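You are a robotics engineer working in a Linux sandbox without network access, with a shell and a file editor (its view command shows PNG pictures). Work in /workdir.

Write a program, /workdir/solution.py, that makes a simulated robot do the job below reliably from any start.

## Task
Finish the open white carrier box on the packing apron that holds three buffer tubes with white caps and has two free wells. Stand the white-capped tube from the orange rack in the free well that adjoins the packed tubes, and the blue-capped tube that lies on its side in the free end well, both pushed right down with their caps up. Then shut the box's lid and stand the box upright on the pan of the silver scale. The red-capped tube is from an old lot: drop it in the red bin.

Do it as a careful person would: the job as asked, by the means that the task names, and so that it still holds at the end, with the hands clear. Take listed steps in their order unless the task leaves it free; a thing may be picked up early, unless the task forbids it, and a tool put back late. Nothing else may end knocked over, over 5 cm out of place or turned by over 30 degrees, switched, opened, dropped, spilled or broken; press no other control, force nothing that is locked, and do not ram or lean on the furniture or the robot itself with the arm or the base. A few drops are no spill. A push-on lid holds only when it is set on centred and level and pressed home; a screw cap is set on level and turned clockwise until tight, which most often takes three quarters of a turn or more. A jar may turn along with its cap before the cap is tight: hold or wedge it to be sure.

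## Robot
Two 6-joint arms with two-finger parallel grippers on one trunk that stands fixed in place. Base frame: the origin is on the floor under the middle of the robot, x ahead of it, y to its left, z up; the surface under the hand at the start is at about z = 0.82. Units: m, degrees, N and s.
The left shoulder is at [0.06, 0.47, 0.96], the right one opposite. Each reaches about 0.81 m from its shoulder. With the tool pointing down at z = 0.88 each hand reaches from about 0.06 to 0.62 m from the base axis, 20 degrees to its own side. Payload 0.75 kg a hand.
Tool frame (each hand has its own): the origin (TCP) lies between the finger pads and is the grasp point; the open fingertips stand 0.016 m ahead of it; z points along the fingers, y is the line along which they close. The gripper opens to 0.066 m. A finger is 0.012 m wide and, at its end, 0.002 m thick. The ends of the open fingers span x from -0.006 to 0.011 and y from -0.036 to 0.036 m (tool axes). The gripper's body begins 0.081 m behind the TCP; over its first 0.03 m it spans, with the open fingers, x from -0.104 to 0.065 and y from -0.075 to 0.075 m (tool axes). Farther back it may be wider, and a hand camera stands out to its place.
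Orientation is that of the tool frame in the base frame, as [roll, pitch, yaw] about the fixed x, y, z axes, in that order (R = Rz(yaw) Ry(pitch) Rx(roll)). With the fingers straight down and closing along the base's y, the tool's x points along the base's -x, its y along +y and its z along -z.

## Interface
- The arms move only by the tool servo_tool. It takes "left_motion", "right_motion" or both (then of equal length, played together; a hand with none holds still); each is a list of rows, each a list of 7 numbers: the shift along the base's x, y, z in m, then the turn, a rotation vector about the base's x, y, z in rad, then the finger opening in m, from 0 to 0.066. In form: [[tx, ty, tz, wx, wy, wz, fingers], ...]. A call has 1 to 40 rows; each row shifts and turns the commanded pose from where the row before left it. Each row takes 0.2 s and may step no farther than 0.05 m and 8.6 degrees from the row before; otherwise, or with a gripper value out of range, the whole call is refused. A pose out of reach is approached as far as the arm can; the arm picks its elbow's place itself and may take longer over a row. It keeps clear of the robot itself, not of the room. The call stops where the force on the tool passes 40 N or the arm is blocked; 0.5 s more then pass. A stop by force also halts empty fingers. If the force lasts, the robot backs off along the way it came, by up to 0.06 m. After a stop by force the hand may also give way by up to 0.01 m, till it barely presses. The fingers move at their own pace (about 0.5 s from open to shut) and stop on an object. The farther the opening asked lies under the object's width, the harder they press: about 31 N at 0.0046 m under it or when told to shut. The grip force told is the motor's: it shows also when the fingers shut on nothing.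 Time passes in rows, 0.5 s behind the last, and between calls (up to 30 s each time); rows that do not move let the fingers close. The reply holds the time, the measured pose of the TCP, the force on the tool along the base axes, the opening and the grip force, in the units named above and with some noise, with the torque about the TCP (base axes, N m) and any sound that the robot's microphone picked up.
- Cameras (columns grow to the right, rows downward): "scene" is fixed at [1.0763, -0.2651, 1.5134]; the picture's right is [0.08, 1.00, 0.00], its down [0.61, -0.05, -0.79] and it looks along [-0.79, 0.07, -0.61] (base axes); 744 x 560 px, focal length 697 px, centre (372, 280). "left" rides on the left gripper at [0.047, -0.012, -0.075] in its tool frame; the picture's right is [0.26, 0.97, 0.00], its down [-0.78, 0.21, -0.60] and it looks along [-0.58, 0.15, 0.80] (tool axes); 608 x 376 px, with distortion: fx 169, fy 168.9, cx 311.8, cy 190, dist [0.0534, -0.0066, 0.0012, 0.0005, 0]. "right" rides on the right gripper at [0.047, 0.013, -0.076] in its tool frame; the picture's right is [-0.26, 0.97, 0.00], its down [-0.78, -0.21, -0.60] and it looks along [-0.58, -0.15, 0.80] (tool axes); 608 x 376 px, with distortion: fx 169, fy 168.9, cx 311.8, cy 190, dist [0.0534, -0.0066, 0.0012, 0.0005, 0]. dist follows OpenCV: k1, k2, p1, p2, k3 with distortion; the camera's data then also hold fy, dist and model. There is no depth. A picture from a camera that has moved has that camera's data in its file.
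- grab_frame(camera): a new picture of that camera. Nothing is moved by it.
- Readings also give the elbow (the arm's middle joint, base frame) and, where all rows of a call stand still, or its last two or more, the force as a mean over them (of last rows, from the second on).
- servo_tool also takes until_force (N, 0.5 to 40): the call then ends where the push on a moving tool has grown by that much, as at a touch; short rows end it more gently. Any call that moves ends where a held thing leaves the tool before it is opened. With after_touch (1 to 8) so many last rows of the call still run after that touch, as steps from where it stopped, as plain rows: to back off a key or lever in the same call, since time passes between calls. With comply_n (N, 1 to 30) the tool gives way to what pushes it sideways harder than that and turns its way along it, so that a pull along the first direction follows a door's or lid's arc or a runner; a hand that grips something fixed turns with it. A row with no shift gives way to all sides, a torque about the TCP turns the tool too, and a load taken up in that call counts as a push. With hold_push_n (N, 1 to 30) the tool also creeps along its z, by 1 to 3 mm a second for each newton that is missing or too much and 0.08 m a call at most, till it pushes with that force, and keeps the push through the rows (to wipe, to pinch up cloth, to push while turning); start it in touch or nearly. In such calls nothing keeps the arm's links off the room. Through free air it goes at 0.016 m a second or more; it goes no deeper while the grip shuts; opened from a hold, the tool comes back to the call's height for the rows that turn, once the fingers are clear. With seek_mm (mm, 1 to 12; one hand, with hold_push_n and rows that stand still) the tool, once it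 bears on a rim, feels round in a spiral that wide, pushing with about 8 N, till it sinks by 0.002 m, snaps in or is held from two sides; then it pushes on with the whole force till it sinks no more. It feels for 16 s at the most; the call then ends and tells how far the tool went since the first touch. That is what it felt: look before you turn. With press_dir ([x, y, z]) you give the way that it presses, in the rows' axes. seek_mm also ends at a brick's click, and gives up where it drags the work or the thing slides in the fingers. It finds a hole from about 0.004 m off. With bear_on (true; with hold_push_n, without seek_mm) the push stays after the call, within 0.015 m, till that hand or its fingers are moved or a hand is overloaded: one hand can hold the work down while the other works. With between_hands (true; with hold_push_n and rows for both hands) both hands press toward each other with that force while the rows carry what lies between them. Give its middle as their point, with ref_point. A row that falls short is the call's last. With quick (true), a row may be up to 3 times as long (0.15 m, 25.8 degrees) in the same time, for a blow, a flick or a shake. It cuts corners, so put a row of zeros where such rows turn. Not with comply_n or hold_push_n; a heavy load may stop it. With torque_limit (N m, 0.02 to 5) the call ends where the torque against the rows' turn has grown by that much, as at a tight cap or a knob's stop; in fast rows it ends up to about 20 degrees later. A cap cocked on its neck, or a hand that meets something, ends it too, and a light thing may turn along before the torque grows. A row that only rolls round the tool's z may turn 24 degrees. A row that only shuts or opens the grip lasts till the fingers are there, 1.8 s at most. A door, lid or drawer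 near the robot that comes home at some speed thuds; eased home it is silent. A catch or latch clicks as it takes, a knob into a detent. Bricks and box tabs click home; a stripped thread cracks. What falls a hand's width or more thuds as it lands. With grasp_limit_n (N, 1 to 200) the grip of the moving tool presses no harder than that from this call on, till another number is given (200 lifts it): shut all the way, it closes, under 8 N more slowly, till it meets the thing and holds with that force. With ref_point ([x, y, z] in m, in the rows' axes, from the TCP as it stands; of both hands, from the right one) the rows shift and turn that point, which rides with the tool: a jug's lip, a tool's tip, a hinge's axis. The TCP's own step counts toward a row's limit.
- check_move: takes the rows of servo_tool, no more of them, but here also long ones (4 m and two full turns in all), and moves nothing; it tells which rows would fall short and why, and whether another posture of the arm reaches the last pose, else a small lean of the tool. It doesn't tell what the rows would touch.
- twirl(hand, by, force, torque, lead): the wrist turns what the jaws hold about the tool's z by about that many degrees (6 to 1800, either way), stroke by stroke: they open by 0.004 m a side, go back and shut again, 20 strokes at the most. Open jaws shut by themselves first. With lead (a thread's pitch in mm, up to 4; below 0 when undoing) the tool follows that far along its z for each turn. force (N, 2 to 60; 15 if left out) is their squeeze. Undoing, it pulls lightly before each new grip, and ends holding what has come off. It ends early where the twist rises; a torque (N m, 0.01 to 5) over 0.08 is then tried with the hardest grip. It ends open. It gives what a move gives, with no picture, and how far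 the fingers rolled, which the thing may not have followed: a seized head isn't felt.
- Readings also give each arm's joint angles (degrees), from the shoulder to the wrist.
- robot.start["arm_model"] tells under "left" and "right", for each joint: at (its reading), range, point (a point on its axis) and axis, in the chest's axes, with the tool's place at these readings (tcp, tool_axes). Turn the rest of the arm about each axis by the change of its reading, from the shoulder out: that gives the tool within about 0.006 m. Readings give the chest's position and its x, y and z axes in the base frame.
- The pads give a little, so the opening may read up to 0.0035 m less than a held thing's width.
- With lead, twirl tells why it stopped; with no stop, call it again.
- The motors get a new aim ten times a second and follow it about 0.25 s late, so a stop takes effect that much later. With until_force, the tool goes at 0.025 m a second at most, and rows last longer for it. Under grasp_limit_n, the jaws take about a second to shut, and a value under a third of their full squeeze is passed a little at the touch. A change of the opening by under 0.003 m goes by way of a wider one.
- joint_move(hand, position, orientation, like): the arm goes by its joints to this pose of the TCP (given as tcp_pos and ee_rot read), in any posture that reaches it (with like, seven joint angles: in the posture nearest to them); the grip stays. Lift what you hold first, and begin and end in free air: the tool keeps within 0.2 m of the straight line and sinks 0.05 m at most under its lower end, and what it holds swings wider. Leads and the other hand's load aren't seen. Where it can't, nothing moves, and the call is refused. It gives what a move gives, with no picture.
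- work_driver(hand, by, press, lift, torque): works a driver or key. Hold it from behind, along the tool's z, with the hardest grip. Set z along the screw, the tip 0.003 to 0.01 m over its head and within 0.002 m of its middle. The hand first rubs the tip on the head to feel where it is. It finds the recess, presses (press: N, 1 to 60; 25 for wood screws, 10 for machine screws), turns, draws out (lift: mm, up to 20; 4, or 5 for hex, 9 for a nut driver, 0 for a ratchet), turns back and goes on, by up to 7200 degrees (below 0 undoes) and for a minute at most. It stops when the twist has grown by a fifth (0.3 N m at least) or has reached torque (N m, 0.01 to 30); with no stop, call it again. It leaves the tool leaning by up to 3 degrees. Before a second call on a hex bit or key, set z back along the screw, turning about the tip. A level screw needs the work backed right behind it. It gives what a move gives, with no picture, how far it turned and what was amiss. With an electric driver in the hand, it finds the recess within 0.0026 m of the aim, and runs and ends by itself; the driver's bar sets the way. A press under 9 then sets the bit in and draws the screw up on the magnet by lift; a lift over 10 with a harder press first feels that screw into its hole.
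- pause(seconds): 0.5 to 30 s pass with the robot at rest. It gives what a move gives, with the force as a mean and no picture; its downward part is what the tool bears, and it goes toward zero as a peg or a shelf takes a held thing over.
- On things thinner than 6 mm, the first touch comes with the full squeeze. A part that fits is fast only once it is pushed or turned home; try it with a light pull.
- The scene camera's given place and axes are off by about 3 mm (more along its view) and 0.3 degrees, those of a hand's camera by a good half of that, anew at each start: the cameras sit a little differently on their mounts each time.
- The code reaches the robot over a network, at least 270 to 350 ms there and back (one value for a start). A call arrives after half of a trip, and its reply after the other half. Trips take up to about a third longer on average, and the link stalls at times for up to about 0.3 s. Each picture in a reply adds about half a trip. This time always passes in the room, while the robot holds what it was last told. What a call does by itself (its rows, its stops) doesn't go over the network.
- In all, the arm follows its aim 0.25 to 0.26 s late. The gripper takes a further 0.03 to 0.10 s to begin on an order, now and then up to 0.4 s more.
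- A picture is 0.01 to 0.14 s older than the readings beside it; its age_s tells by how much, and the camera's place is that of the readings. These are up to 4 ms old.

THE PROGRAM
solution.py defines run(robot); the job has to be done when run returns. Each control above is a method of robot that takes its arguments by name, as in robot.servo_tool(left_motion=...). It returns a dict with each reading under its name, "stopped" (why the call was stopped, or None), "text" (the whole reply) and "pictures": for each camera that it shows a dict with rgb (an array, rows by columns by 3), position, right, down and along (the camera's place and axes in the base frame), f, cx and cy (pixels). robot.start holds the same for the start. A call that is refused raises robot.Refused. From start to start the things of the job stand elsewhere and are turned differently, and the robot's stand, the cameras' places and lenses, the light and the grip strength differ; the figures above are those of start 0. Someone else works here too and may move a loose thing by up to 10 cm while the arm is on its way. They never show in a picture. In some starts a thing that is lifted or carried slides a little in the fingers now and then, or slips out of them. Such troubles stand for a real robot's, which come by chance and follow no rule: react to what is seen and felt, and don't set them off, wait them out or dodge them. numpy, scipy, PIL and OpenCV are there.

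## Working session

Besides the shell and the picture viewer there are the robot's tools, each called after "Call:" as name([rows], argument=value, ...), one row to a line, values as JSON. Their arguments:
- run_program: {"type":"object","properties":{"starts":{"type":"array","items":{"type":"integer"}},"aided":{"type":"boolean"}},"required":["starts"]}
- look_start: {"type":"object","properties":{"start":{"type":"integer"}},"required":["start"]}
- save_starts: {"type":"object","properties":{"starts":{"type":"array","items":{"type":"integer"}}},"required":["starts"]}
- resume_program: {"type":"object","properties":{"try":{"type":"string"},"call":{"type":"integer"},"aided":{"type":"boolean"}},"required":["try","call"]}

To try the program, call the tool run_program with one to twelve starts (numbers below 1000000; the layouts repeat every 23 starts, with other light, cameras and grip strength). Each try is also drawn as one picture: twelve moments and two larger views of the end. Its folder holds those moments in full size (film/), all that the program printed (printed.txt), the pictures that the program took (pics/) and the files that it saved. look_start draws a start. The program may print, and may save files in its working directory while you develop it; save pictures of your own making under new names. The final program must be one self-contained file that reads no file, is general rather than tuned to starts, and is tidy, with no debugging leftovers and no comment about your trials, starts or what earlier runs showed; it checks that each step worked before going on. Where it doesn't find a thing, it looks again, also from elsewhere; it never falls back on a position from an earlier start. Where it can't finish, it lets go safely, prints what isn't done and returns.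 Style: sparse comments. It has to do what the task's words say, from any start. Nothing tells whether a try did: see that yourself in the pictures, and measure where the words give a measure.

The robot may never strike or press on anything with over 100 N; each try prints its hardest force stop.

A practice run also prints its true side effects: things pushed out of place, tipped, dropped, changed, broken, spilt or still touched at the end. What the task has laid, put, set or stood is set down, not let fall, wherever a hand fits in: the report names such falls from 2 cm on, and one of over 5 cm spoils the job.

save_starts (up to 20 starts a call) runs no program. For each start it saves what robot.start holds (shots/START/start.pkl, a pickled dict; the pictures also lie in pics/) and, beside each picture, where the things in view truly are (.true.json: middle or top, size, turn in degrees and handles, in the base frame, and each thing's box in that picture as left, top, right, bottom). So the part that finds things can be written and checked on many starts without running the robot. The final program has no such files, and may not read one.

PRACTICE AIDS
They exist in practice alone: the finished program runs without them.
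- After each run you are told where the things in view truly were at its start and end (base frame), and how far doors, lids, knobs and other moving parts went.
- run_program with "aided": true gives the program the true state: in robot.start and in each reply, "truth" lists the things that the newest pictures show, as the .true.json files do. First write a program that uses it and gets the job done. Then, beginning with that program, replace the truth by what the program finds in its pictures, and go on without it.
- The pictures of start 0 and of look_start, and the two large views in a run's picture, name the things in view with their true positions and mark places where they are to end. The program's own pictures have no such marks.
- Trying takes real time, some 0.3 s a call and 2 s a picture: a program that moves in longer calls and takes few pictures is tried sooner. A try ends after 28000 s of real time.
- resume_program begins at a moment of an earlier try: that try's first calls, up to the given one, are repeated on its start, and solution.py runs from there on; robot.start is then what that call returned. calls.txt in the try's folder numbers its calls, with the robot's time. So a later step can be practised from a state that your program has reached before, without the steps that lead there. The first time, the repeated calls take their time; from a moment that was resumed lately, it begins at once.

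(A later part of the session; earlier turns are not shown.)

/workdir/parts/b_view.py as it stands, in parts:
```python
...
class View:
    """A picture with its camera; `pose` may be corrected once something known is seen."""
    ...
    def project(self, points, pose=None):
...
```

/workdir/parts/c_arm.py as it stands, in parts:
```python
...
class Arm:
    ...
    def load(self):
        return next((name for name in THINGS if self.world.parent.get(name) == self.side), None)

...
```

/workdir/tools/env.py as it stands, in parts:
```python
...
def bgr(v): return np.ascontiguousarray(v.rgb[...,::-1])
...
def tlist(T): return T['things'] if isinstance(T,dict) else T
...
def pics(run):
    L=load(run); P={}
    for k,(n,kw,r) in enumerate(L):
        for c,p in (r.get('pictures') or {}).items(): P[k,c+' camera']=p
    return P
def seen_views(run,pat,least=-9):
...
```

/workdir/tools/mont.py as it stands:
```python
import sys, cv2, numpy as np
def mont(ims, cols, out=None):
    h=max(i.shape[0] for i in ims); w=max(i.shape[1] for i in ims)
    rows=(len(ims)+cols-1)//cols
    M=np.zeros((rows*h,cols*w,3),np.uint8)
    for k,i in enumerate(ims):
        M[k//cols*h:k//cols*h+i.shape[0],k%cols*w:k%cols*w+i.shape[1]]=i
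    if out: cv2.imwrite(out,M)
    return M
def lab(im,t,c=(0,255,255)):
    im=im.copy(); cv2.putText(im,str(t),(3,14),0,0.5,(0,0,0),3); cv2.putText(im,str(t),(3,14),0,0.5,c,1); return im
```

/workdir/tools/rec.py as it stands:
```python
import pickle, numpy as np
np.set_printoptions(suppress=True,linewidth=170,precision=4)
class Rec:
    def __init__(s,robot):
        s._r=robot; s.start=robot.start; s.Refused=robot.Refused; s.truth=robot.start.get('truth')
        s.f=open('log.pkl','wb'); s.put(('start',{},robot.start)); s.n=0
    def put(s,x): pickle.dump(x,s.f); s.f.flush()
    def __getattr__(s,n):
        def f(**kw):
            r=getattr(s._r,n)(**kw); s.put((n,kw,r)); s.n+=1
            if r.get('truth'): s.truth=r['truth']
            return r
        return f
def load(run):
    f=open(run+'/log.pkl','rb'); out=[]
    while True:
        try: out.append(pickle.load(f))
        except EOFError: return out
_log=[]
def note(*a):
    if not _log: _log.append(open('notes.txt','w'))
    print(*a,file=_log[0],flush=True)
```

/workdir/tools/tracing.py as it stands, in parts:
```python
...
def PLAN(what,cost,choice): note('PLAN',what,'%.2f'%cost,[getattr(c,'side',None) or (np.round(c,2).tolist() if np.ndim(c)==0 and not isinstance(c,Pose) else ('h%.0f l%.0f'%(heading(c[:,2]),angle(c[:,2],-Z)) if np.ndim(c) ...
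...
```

View /workdir/runs/020_start4/film.png

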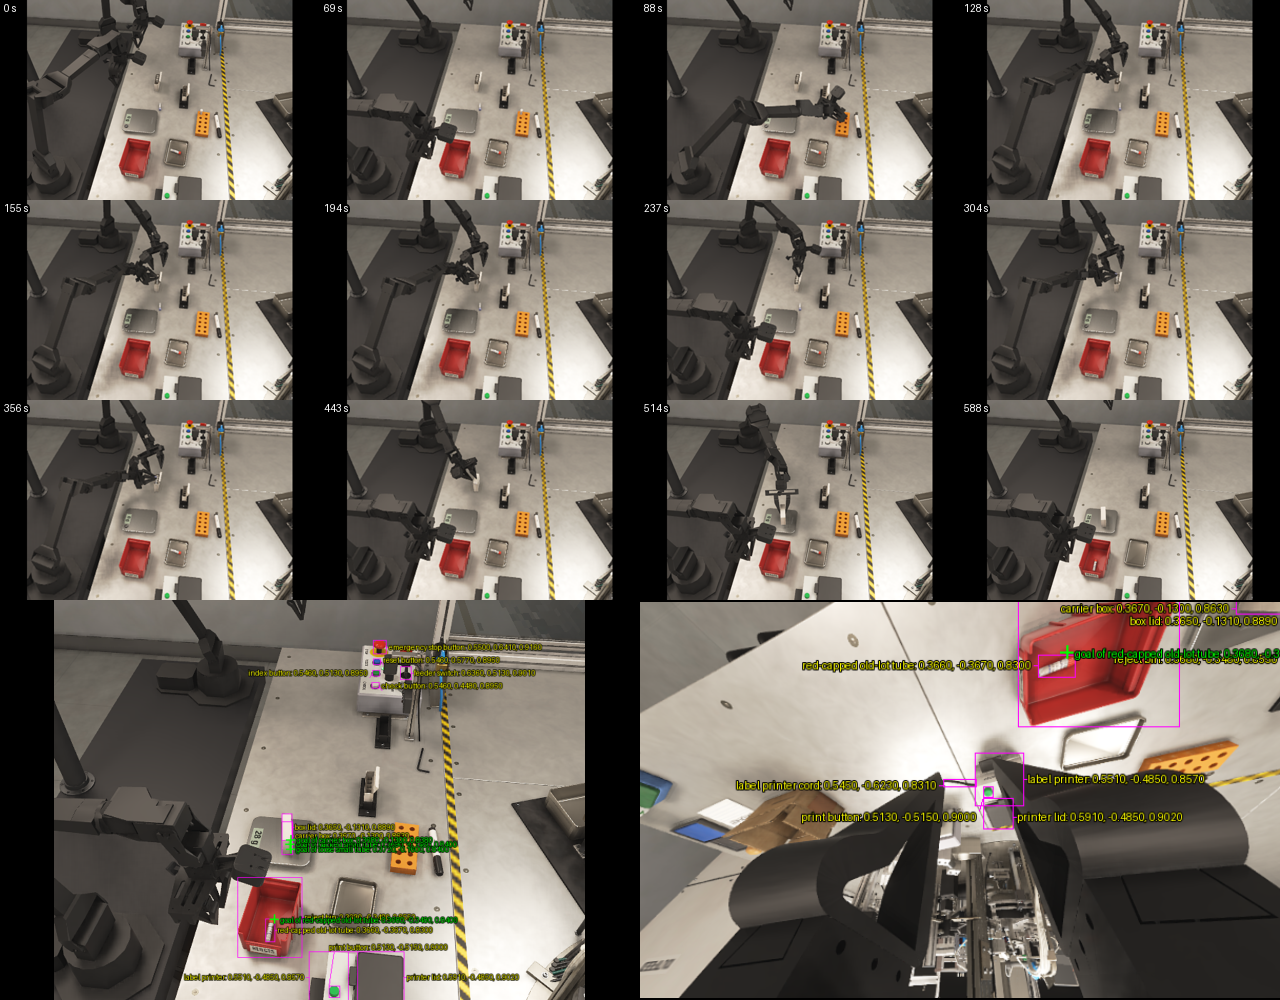

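```bash
cd /workdir; grep -v "route\|miss\|  see" runs/020_start4/notes.txt | cut -c1-210 | sed 's/\[(\[0.4[0-9]*, 0.1[0-9]*, 0.845\], 0, -9[0-9].0), //' | tail -n +6; python - <<'E'
exec(open('tools/env.py').read())
L=load('runs/020_start4'); last={}
for k,(n,kw,r) in enumerate(L):
    for t in tlist(r.get('truth') or []):
        if t['name']=='box lid' and t['centre'][0]>.5:
            key=round(t['centre'][1],1)
            if abs(last.get(key,999)-t['now'])>.5: print(k,n,t['centre'],t['now']); last[key]=t['now']
E
```

```text
HUNT 3 r box 0.47 (0.394 0.130 1) | 0.26 (0.395 0.131 180) | 0.02 (0.493 0.324 -95) | 0.02 (0.324 -0.061 -89)
PLAN look there 1.16 ['left', '']
HUNT 6 l box 0.65 (0.405 0.130 1) | 0.56 (0.405 0.130 1) | 0.38 (0.401 0.159 -179) | 0.32 (0.406 0.129 -179)
STEP pack 6 54.9
PLAN look there 2.57 ['right', '']
holes [-0.49 -0.48 -0.44 -0.54 -0.4  -0.53 -0.41 -0.47 -0.44  0.6 ] 0.6896951
PLAN take the white-capped tube 0.77 ['right', 'h50 l55', '']
gripped 0.0115 [4.4 -0.4 11.2]
held [3.0 -0.1 10.9] 54.05209336109107
PLAN put the white-capped tube in 0.35 [30]
tip [1.7 -2.9 60.6] [-2.4  0.7] held [3.0 -0.1 10.8] [([0.399, 0.111, 0.904], 2, -106.0)] ([0.417, 0.13, 0.883], 120.0, None)]
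PLAN watch the box 0.47 ['', -100, 50, -135, 0.16]
tip [0.5 1.4 62.7] [-2.2 -0.2] held [3.1 -0.2 9.2] [([0.4, 0.116, 0.906], 3, -108.0)] ([0.417, 0.13, 0.883], 120.0, None)]
tip [3.0 0.3 45.8] [-3.  -0.4] held [3.1 -0.2 8.9] [([0.402, 0.115, 0.889], 4, -108.0)] ([0.417, 0.13, 0.883], 120.0, None)]
tip [-0.7 -0.5 34.1] [-2.9 -0.2] held [3.1 -0.2 8.9] [([0.398, 0.114, 0.877], 3, -108.0)] ([0.417, 0.13, 0.883], 120.0, None)]
tip [-0.5 0.4 35.0] [-2.9  0.2] held [3.1 -0.2 8.8] [([0.399, 0.116, 0.878], 3, -107.0)] ([0.417, 0.13, 0.883], 120.0, None)]
tip [1.4 0.6 33.5] [-3.2 -0.2] held [3.1 -0.2 8.7] [([0.4, 0.116, 0.877], 4, -108.0)] ([0.418, 0.13, 0.883], 120.0, None)]
tip [1.1 -0.6 60.0] [-3.3 -0.4] held [3.3 -0.2 8.6] [([0.4, 0.115, 0.903], 4, -108.0)] ([0.417, 0.13, 0.883], 120.0, None)]
tip [-1.2 -1.3 42.5] [-2.5  0.4] held [3.3 -0.2 8.6] [([0.398, 0.114, 0.886], 3, -108.0)] ([0.417, 0.13, 0.883], 120.0, None)]
tip [-0.6 1.6 35.6] [-2.7 -0. ] held [3.2 -0.2 8.5] [([0.399, 0.117, 0.879], 3, -108.0)] ([0.417, 0.13, 0.883], 120.0, None)]
tip [1.5 -0.5 36.5] [-2.9 -0.1] held [3.2 -0.2 8.5] [([0.401, 0.115, 0.88], 3, -107.0)] ([0.417, 0.13, 0.883], 120.0, None)]
tip [0.3 0.2 36.0] [-2.7 -0. ] held [3.1 -0.2 8.5] [([0.399, 0.115, 0.879], 3, -107.0)] ([0.417, 0.13, 0.883], 120.1, None)]
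tip [-0.1 -1.1 28.9] [-2.9  0.3] held [3.0 -0.3 8.5] [([0.399, 0.113, 0.872], 3, -107.0)] ([0.417, 0.129, 0.883], 120.1, None)]
IN after 2
PLAN look there 0.71 ['left', '']
SEATED 0.7927418661436358 [-0.0 0.2 -0.1 -0.1 0.0 -0.0] [([0.4, 0.114, 0.845], 0, -106.0)] ([0.417, 0.129, 0.883], 120.1, None)]
STEP pack 85 237.0
HUNT 87 s blue-capped tube 0.66 (0.431 -0.045 -80) | 0.51 (0.431 -0.046 86) | 0.47 (0.431 -0.045 2) | 0.45 (0.431 -0.045 -165)
PLAN look there 2.12 ['right', '']
HUNT 89 r blue-capped tube 0.37 (0.430 -0.045 -85) | 0.06 (0.430 -0.044 95) | -0.06 (0.430 -0.043 -53) | -0.13 (0.428 -0.050 -123)
PLAN take the blue-capped tube 0.42 ['right', 'h96 l14', '']
gripped 0.0114 [1.7 -2.2 13.2]
held [3.8 0.1 12.2] 77.93523129595829
PLAN put the blue-capped tube in 0.26 [20]
tip [-1.1 1.5 65.8] [-3.  -0.2] held [3.9 0.2 11.6] [([0.399, 0.101, 0.909], 6, 34.0)] ([0.417, 0.129, 0.883], 120.1, None)]
PLAN watch the box 0.64 ['', -80, 50, -135, 0.16]
tip [2.7 -0.4 57.7] [-6.  -0.4] held [3.6 0.2 12.0] [([0.4, 0.098, 0.901], 6, 34.0)] ([0.417, 0.129, 0.883], 120.1, None)]
tip [-0.4 -1.2 48.5] [-2.9  0.1] held [3.7 0.2 11.9] [([0.398, 0.098, 0.892], 2, 34.0)] ([0.417, 0.129, 0.883], 120.1, None)]
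tip [0.6 -0.4 35.3] [-2.7 -0.1] held [3.7 0.2 11.9] [([0.399, 0.098, 0.878], 2, 34.0)] ([0.417, 0.129, 0.883], 120.1, None)]
tip [-2.1 -1.0 35.4] [-2.7  0.1] held [3.7 0.2 11.9] [([0.399, 0.098, 0.878], 2, 34.0)] ([0.417, 0.129, 0.883], 120.1, None)]
tip [2.1 0.7 36.1] [-3.1 -0.3] held [3.6 0.2 12.3] [([0.401, 0.099, 0.879], 3, 35.0)] ([0.417, 0.129, 0.883], 120.1, None)]
tip [3.6 0.1 33.7] [-3.5 -0.4] held [3.6 0.2 12.3] [([0.401, 0.098, 0.877], 3, 34.0)] ([0.417, 0.128, 0.883], 120.1, None)]
tip [-1.8 -0.3 58.6] [-3.   0.6] held [3.6 0.2 12.3] [([0.396, 0.099, 0.902], 2, 33.0)] [([0.399, 0.129, 0.845], 0, -91.0), ([0.416, 0.129, 0.883], 120.1, None)]
tip [-1.9 1.3 44.4] [-2.8  0.1] held [3.7 0.2 12.0] [([0.396, 0.1, 0.887], 2, 34.0)] [([0.399, 0.129, 0.845], 0, -91.0), ([0.416, 0.129, 0.883], 120.1, None)]
tip [-0.2 -0.2 36.0] [-2.7  0.1] held [3.7 0.2 12.0] [([0.398, 0.099, 0.879], 2, 34.0)] [([0.399, 0.129, 0.845], 0, -91.0), ([0.416, 0.129, 0.883], 120.1, None)]
tip [-0.1 0.5 29.3] [-2.8 -0.1] held [3.7 0.2 11.9] [([0.398, 0.099, 0.872], 2, 34.0)] [([0.399, 0.129, 0.845], 0, -91.0), ([0.416, 0.129, 0.883], 120.1, None)]
IN after 2
PLAN look there 0.70 ['left', '']
SEATED 0.4810848671886995 [0.1 -0.1 2.5 0.0 0.0 0.0] [([0.4, 0.099, 0.845], 0, 34.0)] [([0.399, 0.13, 0.845], 0, -91.0), ([0.416, 0.129, 0.883], 120.1, None)]
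STEP shut 155 403.9
PLAN shut the lid 0.91 ['left', 'h0 l0']
fold (-12, 46, 0, 25, 4) [-0.8 0.6 -0.1] [([0.4, 0.13, 0.846], 1, -91.0), ([0.411, 0.129, 0.885], 98.1, None)] None
fold (-12, 46, 32, 25, 3) [-0.3 0.6 0.8] ([0.403, 0.13, 0.882], 60.2, None)] None
fold (-19, 49, 32, 25, 1) [-0.0 0.3 -1.2] ([0.4, 0.13, 0.879], 40.1, None)] None
fold (-25, 49, 32, 25, 1) [-1.2 1.7 0.8] ([0.399, 0.13, 0.877], 30.8, None)] None
fold (-25, 34, 32, 25, 2) [2.4 -0.9 5.4] [([0.396, 0.129, 0.845], 0, -91.0), ([0.394, 0.129, 0.87], -0.0, None)] thud
pressed [-2.6 -1.8 53.2] [([0.398, 0.126, 0.845], 0, -91.0), ([0.396, 0.126, 0.87], -0.0, None)] None [ 6.4 -7.9 20. ]
LID 0 [np.float64(0.73), np.float64(0.64), np.float64(0.64), np.float64(0.62), np.float64(0.64), np.float64(0.67)] [([0.398, 0.127, 0.845], 0, -90.0), ([0.395, 0.127, 0.871], -0.0, None)]
LID 40 [np.float64(0.59), np.float64(0.52), np.float64(0.52), np.float64(0.51), np.float64(0.51), np.float64(0.62)] [([0.398, 0.127, 0.845], 0, -90.0), ([0.395, 0.127, 0.871], -0.0, None)]
STEP weigh 190 477.1
PLAN carry the box 0.69 ['left', '']
PLAN reach the scale 0.12 [10]
over [([0.366, -0.132, 0.882], 1, -80.0), ([0.364, -0.133, 0.907], -0.0, None)] [ 0.3626 -0.137   0.8584]
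WEIGHED [([0.367, -0.13, 0.863], 0, -80.0), ([0.365, -0.131, 0.889], -0.0, None)] [ 0.3622 -0.1339  0.8379]
STEP discard 207 526.9
HUNT 209 s red-capped tube 0.78 (0.544 -0.288 -17) | 0.47 (0.545 -0.288 -170) | 0.46 (0.546 -0.289 155) | 0.30 (0.543 -0.288 -128)
PLAN look there 0.56 ['right', '']
HUNT 211 r red-capped tube 0.91 (0.539 -0.291 -18) | 0.32 (0.543 -0.292 172) | 0.30 (0.541 -0.291 141) | 0.27 (0.541 -0.291 -139)
PLAN take the red-capped tube 0.25 ['right', 'h0 l0', '']
gripped 0.0094 [-9.6 -0.4 12.0]
held [-10.4 -0.1 12.1] 86.57278969898786
PLAN reach the bin 0.24 ['']
PLAN reach the bin 0.24 ['']
0 start [0.567, 0.05, 0.889] 120.0
```

```bash
cd /workdir; cat > tools/n.sh <<'E'
#!/bin/bash
# brief notes of a run
grep -v "route\|miss\|  see\|PLAN look\|^holes" runs/$1/notes.txt | sed 's/np.float64//g; s/, None//g; s/ | .*//' | cut -c1-${2:-200}
E
chmod +x tools/n.sh; tools/n.sh 020_start2 | sed -n '/STEP pack/,$p' | grep -v "^tip"; tools/n.sh 020_start2 | grep "^tip\|^IN" | cut -c1-32 | paste -sd' ' ; tools/n.sh 020_start1 | sed -n '/STEP pack/,$p' | grep -v "^tip"; tools/n.sh 020_start1 | grep "^tip\|^IN" | cut -c1-22 | paste -sd' '; grep -h REJECT runs/020*/notes.txt | cut -c1-100
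```

```text
STEP pack 15 92.4
PLAN take the white-capped tube 0.04 ['right', 'h50 l45', '']
gripped 0.0113 [3.8 0.1 11.0]
held [3.0 -0.1 10.4] 46.94990376742907
PLAN put the white-capped tube in 0.03 [0]
PLAN watch the box 0.93 ['', -80, 50, -135, 0.2]
IN after 2
SEATED 0.6640648834080165 [-0.1 0.0 1.1 0.0 -0.1 -0.0] [([0.402, 0.015, 0.845], 0, -135.0)] [([0.401, 0.029, 0.845], 0, -90.0), ([0.418, 0.03, 0.883], 120.1)]
STEP pack 85 247.8
HUNT 87 s blue-capped tube 0.66 (0.435 -0.142 -79)
HUNT 89 r blue-capped tube 0.51 (0.435 -0.141 -83)
PLAN take the blue-capped tube 0.20 ['right', 'h97 l14', '']
gripped 0.0111 [1.8 -0.4 13.0]
held [3.0 0.1 13.0] 74.95563333385351
PLAN put the blue-capped tube in 0.09 [0]
PLAN watch the box 0.79 ['', -100, 50, 180, 0.16]
IN after 1
SEATED 0.3080166677013313 [-0.0 0.1 -0.1 -0.0 0.0 0.0] [([0.401, -0.001, 0.845], 0, 16.0)] [([0.401, 0.029, 0.845], 0, -90.0), ([0.418, 0.03, 0.883], 120.1)]
STEP shut 129 362.9
PLAN shut the lid 1.01 ['left', 'h-90 l12']
fold (-12, 46, 0, 25, 4) [1.1 0.8 -1.5] [([0.403, 0.03, 0.846], 1, -90.0), ([0.415, 0.03, 0.885], 97.3)] None
fold (-12, 46, 32, 25, 3) [0.4 -0.9 1.9] [([0.402, 0.03, 0.845], 0, -90.0), ([0.406, 0.03, 0.882], 60.2)] None
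fold (-19, 49, 32, 25, 1) [0.9 2.3 2.2] [([0.402, 0.03, 0.845], 0, -90.0), ([0.403, 0.03, 0.88], 45.1)] None
fold (-25, 49, 32, 25, 1) [0.6 -0.7 0.9] [([0.402, 0.03, 0.845], 0, -90.0), ([0.401, 0.03, 0.877], 29.2)] None
fold (-25, 34, 32, 25, 2) [2.1 -0.8 5.4] [([0.399, 0.028, 0.845], 0, -91.0), ([0.396, 0.029, 0.87], -0.0)] thud
pressed [-1.1 -3.4 54.2] [([0.401, 0.025, 0.845], 0, -90.0), ([0.399, 0.025, 0.87], -0.0)] None [  8.1 -10.   17. ]
LID 0 [(0.64), (0.55), (0.54), (0.53), (0.54), (0.58)] [([0.401, 0.025, 0.845], 0, -90.0), ([0.399, 0.025, 0.871], -0.0)]
LID 40 [(0.54), (0.46), (0.45), (0.44), (0.45), (0.52)] [([0.401, 0.025, 0.845], 0, -90.0), ([0.399, 0.025, 0.871], -0.0)]
STEP weigh 165 447.3
PLAN carry the box 0.19 ['right', '']
PLAN reach the scale 0.00 [180]
over [([0.367, -0.234, 0.867], 0, 90.0), ([0.369, -0.234, 0.892], -0.0)] [ 0.3675 -0.2352  0.8427]
WEIGHED [([0.367, -0.229, 0.863], 0, 90.0), ([0.37, -0.229, 0.889], -0.0)] [ 0.3674 -0.229   0.8379]
STEP discard 184 508.1
HUNT 186 s red-capped tube 0.65 (0.549 -0.385 -16)
HUNT 188 r red-capped tube 0.87 (0.548 -0.386 -17)
PLAN take the red-capped tube 0.17 ['right', 'h0 l0', '']
gripped 0.0089 [-9.5 -0.1 11.6]
held [-10.6 -0.1 11.6] 87.17131275897363
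PLAN reach the bin 0.17 ['']
PLAN reach the bin 0.17 ['']
tip [1.0 4.6 65.5] [-3.1  0. ] h tip [1.1 0.7 58.8] [-3.2 -0.6] h tip [0.7 0.3 45.0] [-3.  -0.1] h tip [-0.3 0.6 35.9] [-2.8 -0.1]  tip [0.3 0.9 36.0] [-2.9 -0. ] h tip [0.4 1.2 37.9] [-3.  -0.1] h tip [0.8 0.7 33.7] [-3.4 -0.1] h tip [0.5 0.7 58.9] [-2.6 -0.2] h tip [-0.6 0.1 44.3] [-2.7  0. ]  tip [-0.1 -0.2 34.6] [-2.9 -0. ] tip [-0.5 -0.1 27.2] [-2.7  0.1] IN after 2 tip [-2.9 -0.0 65.3] [-2.6 -0.3] tip [1.1 -0.6 58.4] [-5.1  0.3]  tip [-0.5 0.6 44.6] [-3.1  0.7]  tip [0.1 -0.1 34.6] [-3.1  0. ]  tip [-0.0 -0.1 30.9] [-2.8 -0.1] IN after 1
STEP pack 7 60.2
PLAN take the white-capped tube 0.26 ['right', 'h40 l45', '']
gripped 0.0111 [4.0 -0.4 11.1]
held [4.1 -0.1 10.9] 46.29134493984404
PLAN put the white-capped tube in 0.16 [10]
PLAN watch the box 0.85 ['', -100, 50, 180, 0.2]
IN after 1
SEATED 0.821363972097442 [0.1 -0.6 2.4 0.2 0.1 0.0] [([0.401, 0.065, 0.845], 0, -120.0)] [([0.4, 0.081, 0.845], 0, -90.0), ([0.417, 0.081, 0.883], 120.0)]
STEP pack 49 173.6
HUNT 51 s blue-capped tube 0.61 (0.436 -0.095 -80)
HUNT 53 r blue-capped tube 0.53 (0.437 -0.093 -83)
PLAN take the blue-capped tube 0.30 ['right', 'h96 l14', '']
gripped 0.0112 [2.4 -1.1 12.0]
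held [2.9 0.1 12.0] 73.96470854382031
PLAN put the blue-capped tube in 0.12 [10]
PLAN watch the box 0.70 ['', -80, 50, -135, 0.16]
IN after 1
SEATED 0.45383668970963253 [0.1 -0.1 2.4 0.0 0.0 0.0] [([0.401, 0.051, 0.845], 0, 25.0)] [([0.4, 0.081, 0.845], 0, -90.0), ([0.417, 0.081, 0.883], 120.0)]
STEP shut 95 296.5
PLAN shut the lid 0.95 ['left', 'h-90 l12']
fold (-12, 46, 0, 25, 4) [-0.8 0.3 -0.3] [([0.4, 0.081, 0.846], 1, -90.0), ([0.412, 0.081, 0.885], 95.9)] None
fold (-12, 46, 32, 25, 3) [-0.1 1.1 0.4] [([0.401, 0.081, 0.845], 0, -90.0), ([0.405, 0.081, 0.882], 60.4)] None
fold (-19, 49, 32, 25, 1) [0.8 -0.0 0.8] [([0.401, 0.081, 0.845], 0, -90.0), ([0.402, 0.081, 0.88], 44.2)] None
fold (-25, 49, 32, 25, 1) [-1.1 -0.1 -0.1] [([0.401, 0.081, 0.845], 0, -90.0), ([0.4, 0.081, 0.876], 25.2)] None
fold (-25, 34, 32, 25, 2) [1.2 -1.2 5.9] [([0.398, 0.08, 0.845], 0, -90.0), ([0.396, 0.08, 0.871], -0.0)] thud
pressed [-2.9 -2.7 54.4] [([0.399, 0.077, 0.845], 0, -90.0), ([0.396, 0.077, 0.87], -0.0)] None [ 4.9 -2.4 16.2]
LID 0 [(0.72), (0.63), (0.63), (0.61), (0.63), (0.68)] [([0.399, 0.077, 0.845], 0, -90.0), ([0.397, 0.077, 0.871], -0.0)]
LID 40 [(0.6), (0.53), (0.52), (0.52), (0.52), (0.61)] [([0.399, 0.077, 0.845], 0, -90.0), ([0.397, 0.077, 0.871], -0.0)]
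STEP weigh 131 370.4
PLAN carry the box 0.51 ['right', '']
PLAN reach the scale 0.00 [180]
over [([0.37, -0.184, 0.871], 1, 91.0), ([0.372, -0.184, 0.897], -0.0)] [ 0.3693 -0.189   0.847 ]
WEIGHED [([0.369, -0.179, 0.863], 0, 91.0), ([0.371, -0.179, 0.889], -0.0)] [ 0.3692 -0.1833  0.838 ]
STEP discard 153 437.6
HUNT 155 s red-capped tube 0.69 (0.548 -0.339 -16)
HUNT 157 r red-capped tube 0.92 (0.545 -0.341 -18)
PLAN take the red-capped tube 0.06 ['right', 'h0 l0', '']
gripped 0.009 [-9.8 -0.2 11.7]
held [-10.9 -0.0 11.8] 86.71875112555499
PLAN reach the bin 0.06 ['']
PLAN reach the bin 0.06 ['']
tip [-2.8 -1.3 63.7] [ tip [-0.0 -1.9 55.6] [ tip [0.9 -1.3 47.6] [- tip [0.3 0.0 35.2] [-2 tip [0.2 0.4 27.1] [-2 IN after 1 tip [-3.6 0.9 68.3] [- tip [1.2 -0.9 59.2] [- tip [-0.3 -0.6 44.7] [ tip [0.5 0.0 35.7] [-2 tip [0.5 -0.6 27.9] [- IN after 1
  see 30 r white 0.36/0.31 n52 [-0.7 -0.1 -1.1 -0.0 0.4 0.0]  REJECT
  see 24 l rack 0.43/0.42 n108 [-13.7 7.9 0.6 1.7 1.0 -0.9]  REJECT
  see 106 l rack 0.41/0.41 n94 [-2.4 2.3 0.0 0.1 0.1 -0.2]  REJECT
  see 120 r blue 0.31/0.31 n20 [-0.0 -0.0 0.0 0.0 0.0 -0.0]  REJECT
  see 124 r blue 0.33/0.33 n20 [-0.0 -0.1 0.0 0.0 0.0 -0.0]  REJECT
  see 128 r blue 0.29/0.29 n22 [-0.0 -0.1 -0.0 -0.1 0.0 -0.0]  REJECT
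  see 131 r blue 0.25/0.25 n19 [0.0 -0.0 0.0 0.0 0.0 -0.0]  REJECT
  see 144 r blue 0.37/0.37 n22 [-0.0 -0.1 0.0 -0.1 0.0 0.0]  REJECT
  see 147 r blue 0.28/0.28 n15 [0.0 0.1 0.0 0.0 -0.0 -0.0]  REJECT
```

```bash
cd /workdir; export OMP_NUM_THREADS=1; cat > t6.py <<'E'
exec(open('tools/env.py').read())
import re
ims=[]
for run in sorted(glob.glob('runs/020*')):
    N=open(run+'/notes.txt').read().split('\n'); ks=[]
    for i,l in enumerate(N):
        if l.startswith(('SEATED','LID','WEIGHED')):
            ks.append(int([x for x in N[:i] if x.startswith('  see')][-1].split()[1]))
    P=pics(run); S={k:(V,Pb) for k,V,n,m,Pb in seen_views(run,'box')}
    S2={k:V for k,V,n,m,Pb in seen_views(run,'')}
    for k in ks:
        if k in S: V,Pb=S[k]
        else: V=S2[k]; Pb=S[max(j for j in S if j<=k)][1]
        c=V.project(Pb@(0.04*Z)); r=75; s=300/(2*r)
        ims.append(lab(cv2.warpAffine(bgr(V),np.array([[s,0,150-s*c[0]],[0,s,150-s*c[1]]]),(300,300),flags=cv2.INTER_CUBIC),'%s %d'%(run[9:],k)))
    k=max(k for k,c in P if c[0]=='r'); V=View(P[k,'right camera']); ims.append(cv2.resize(bgr(V)[:300,154:454],(300,300)))
mont(ims,6,'v/a.png')
E
python t6.py
```

```text
(no output)
```

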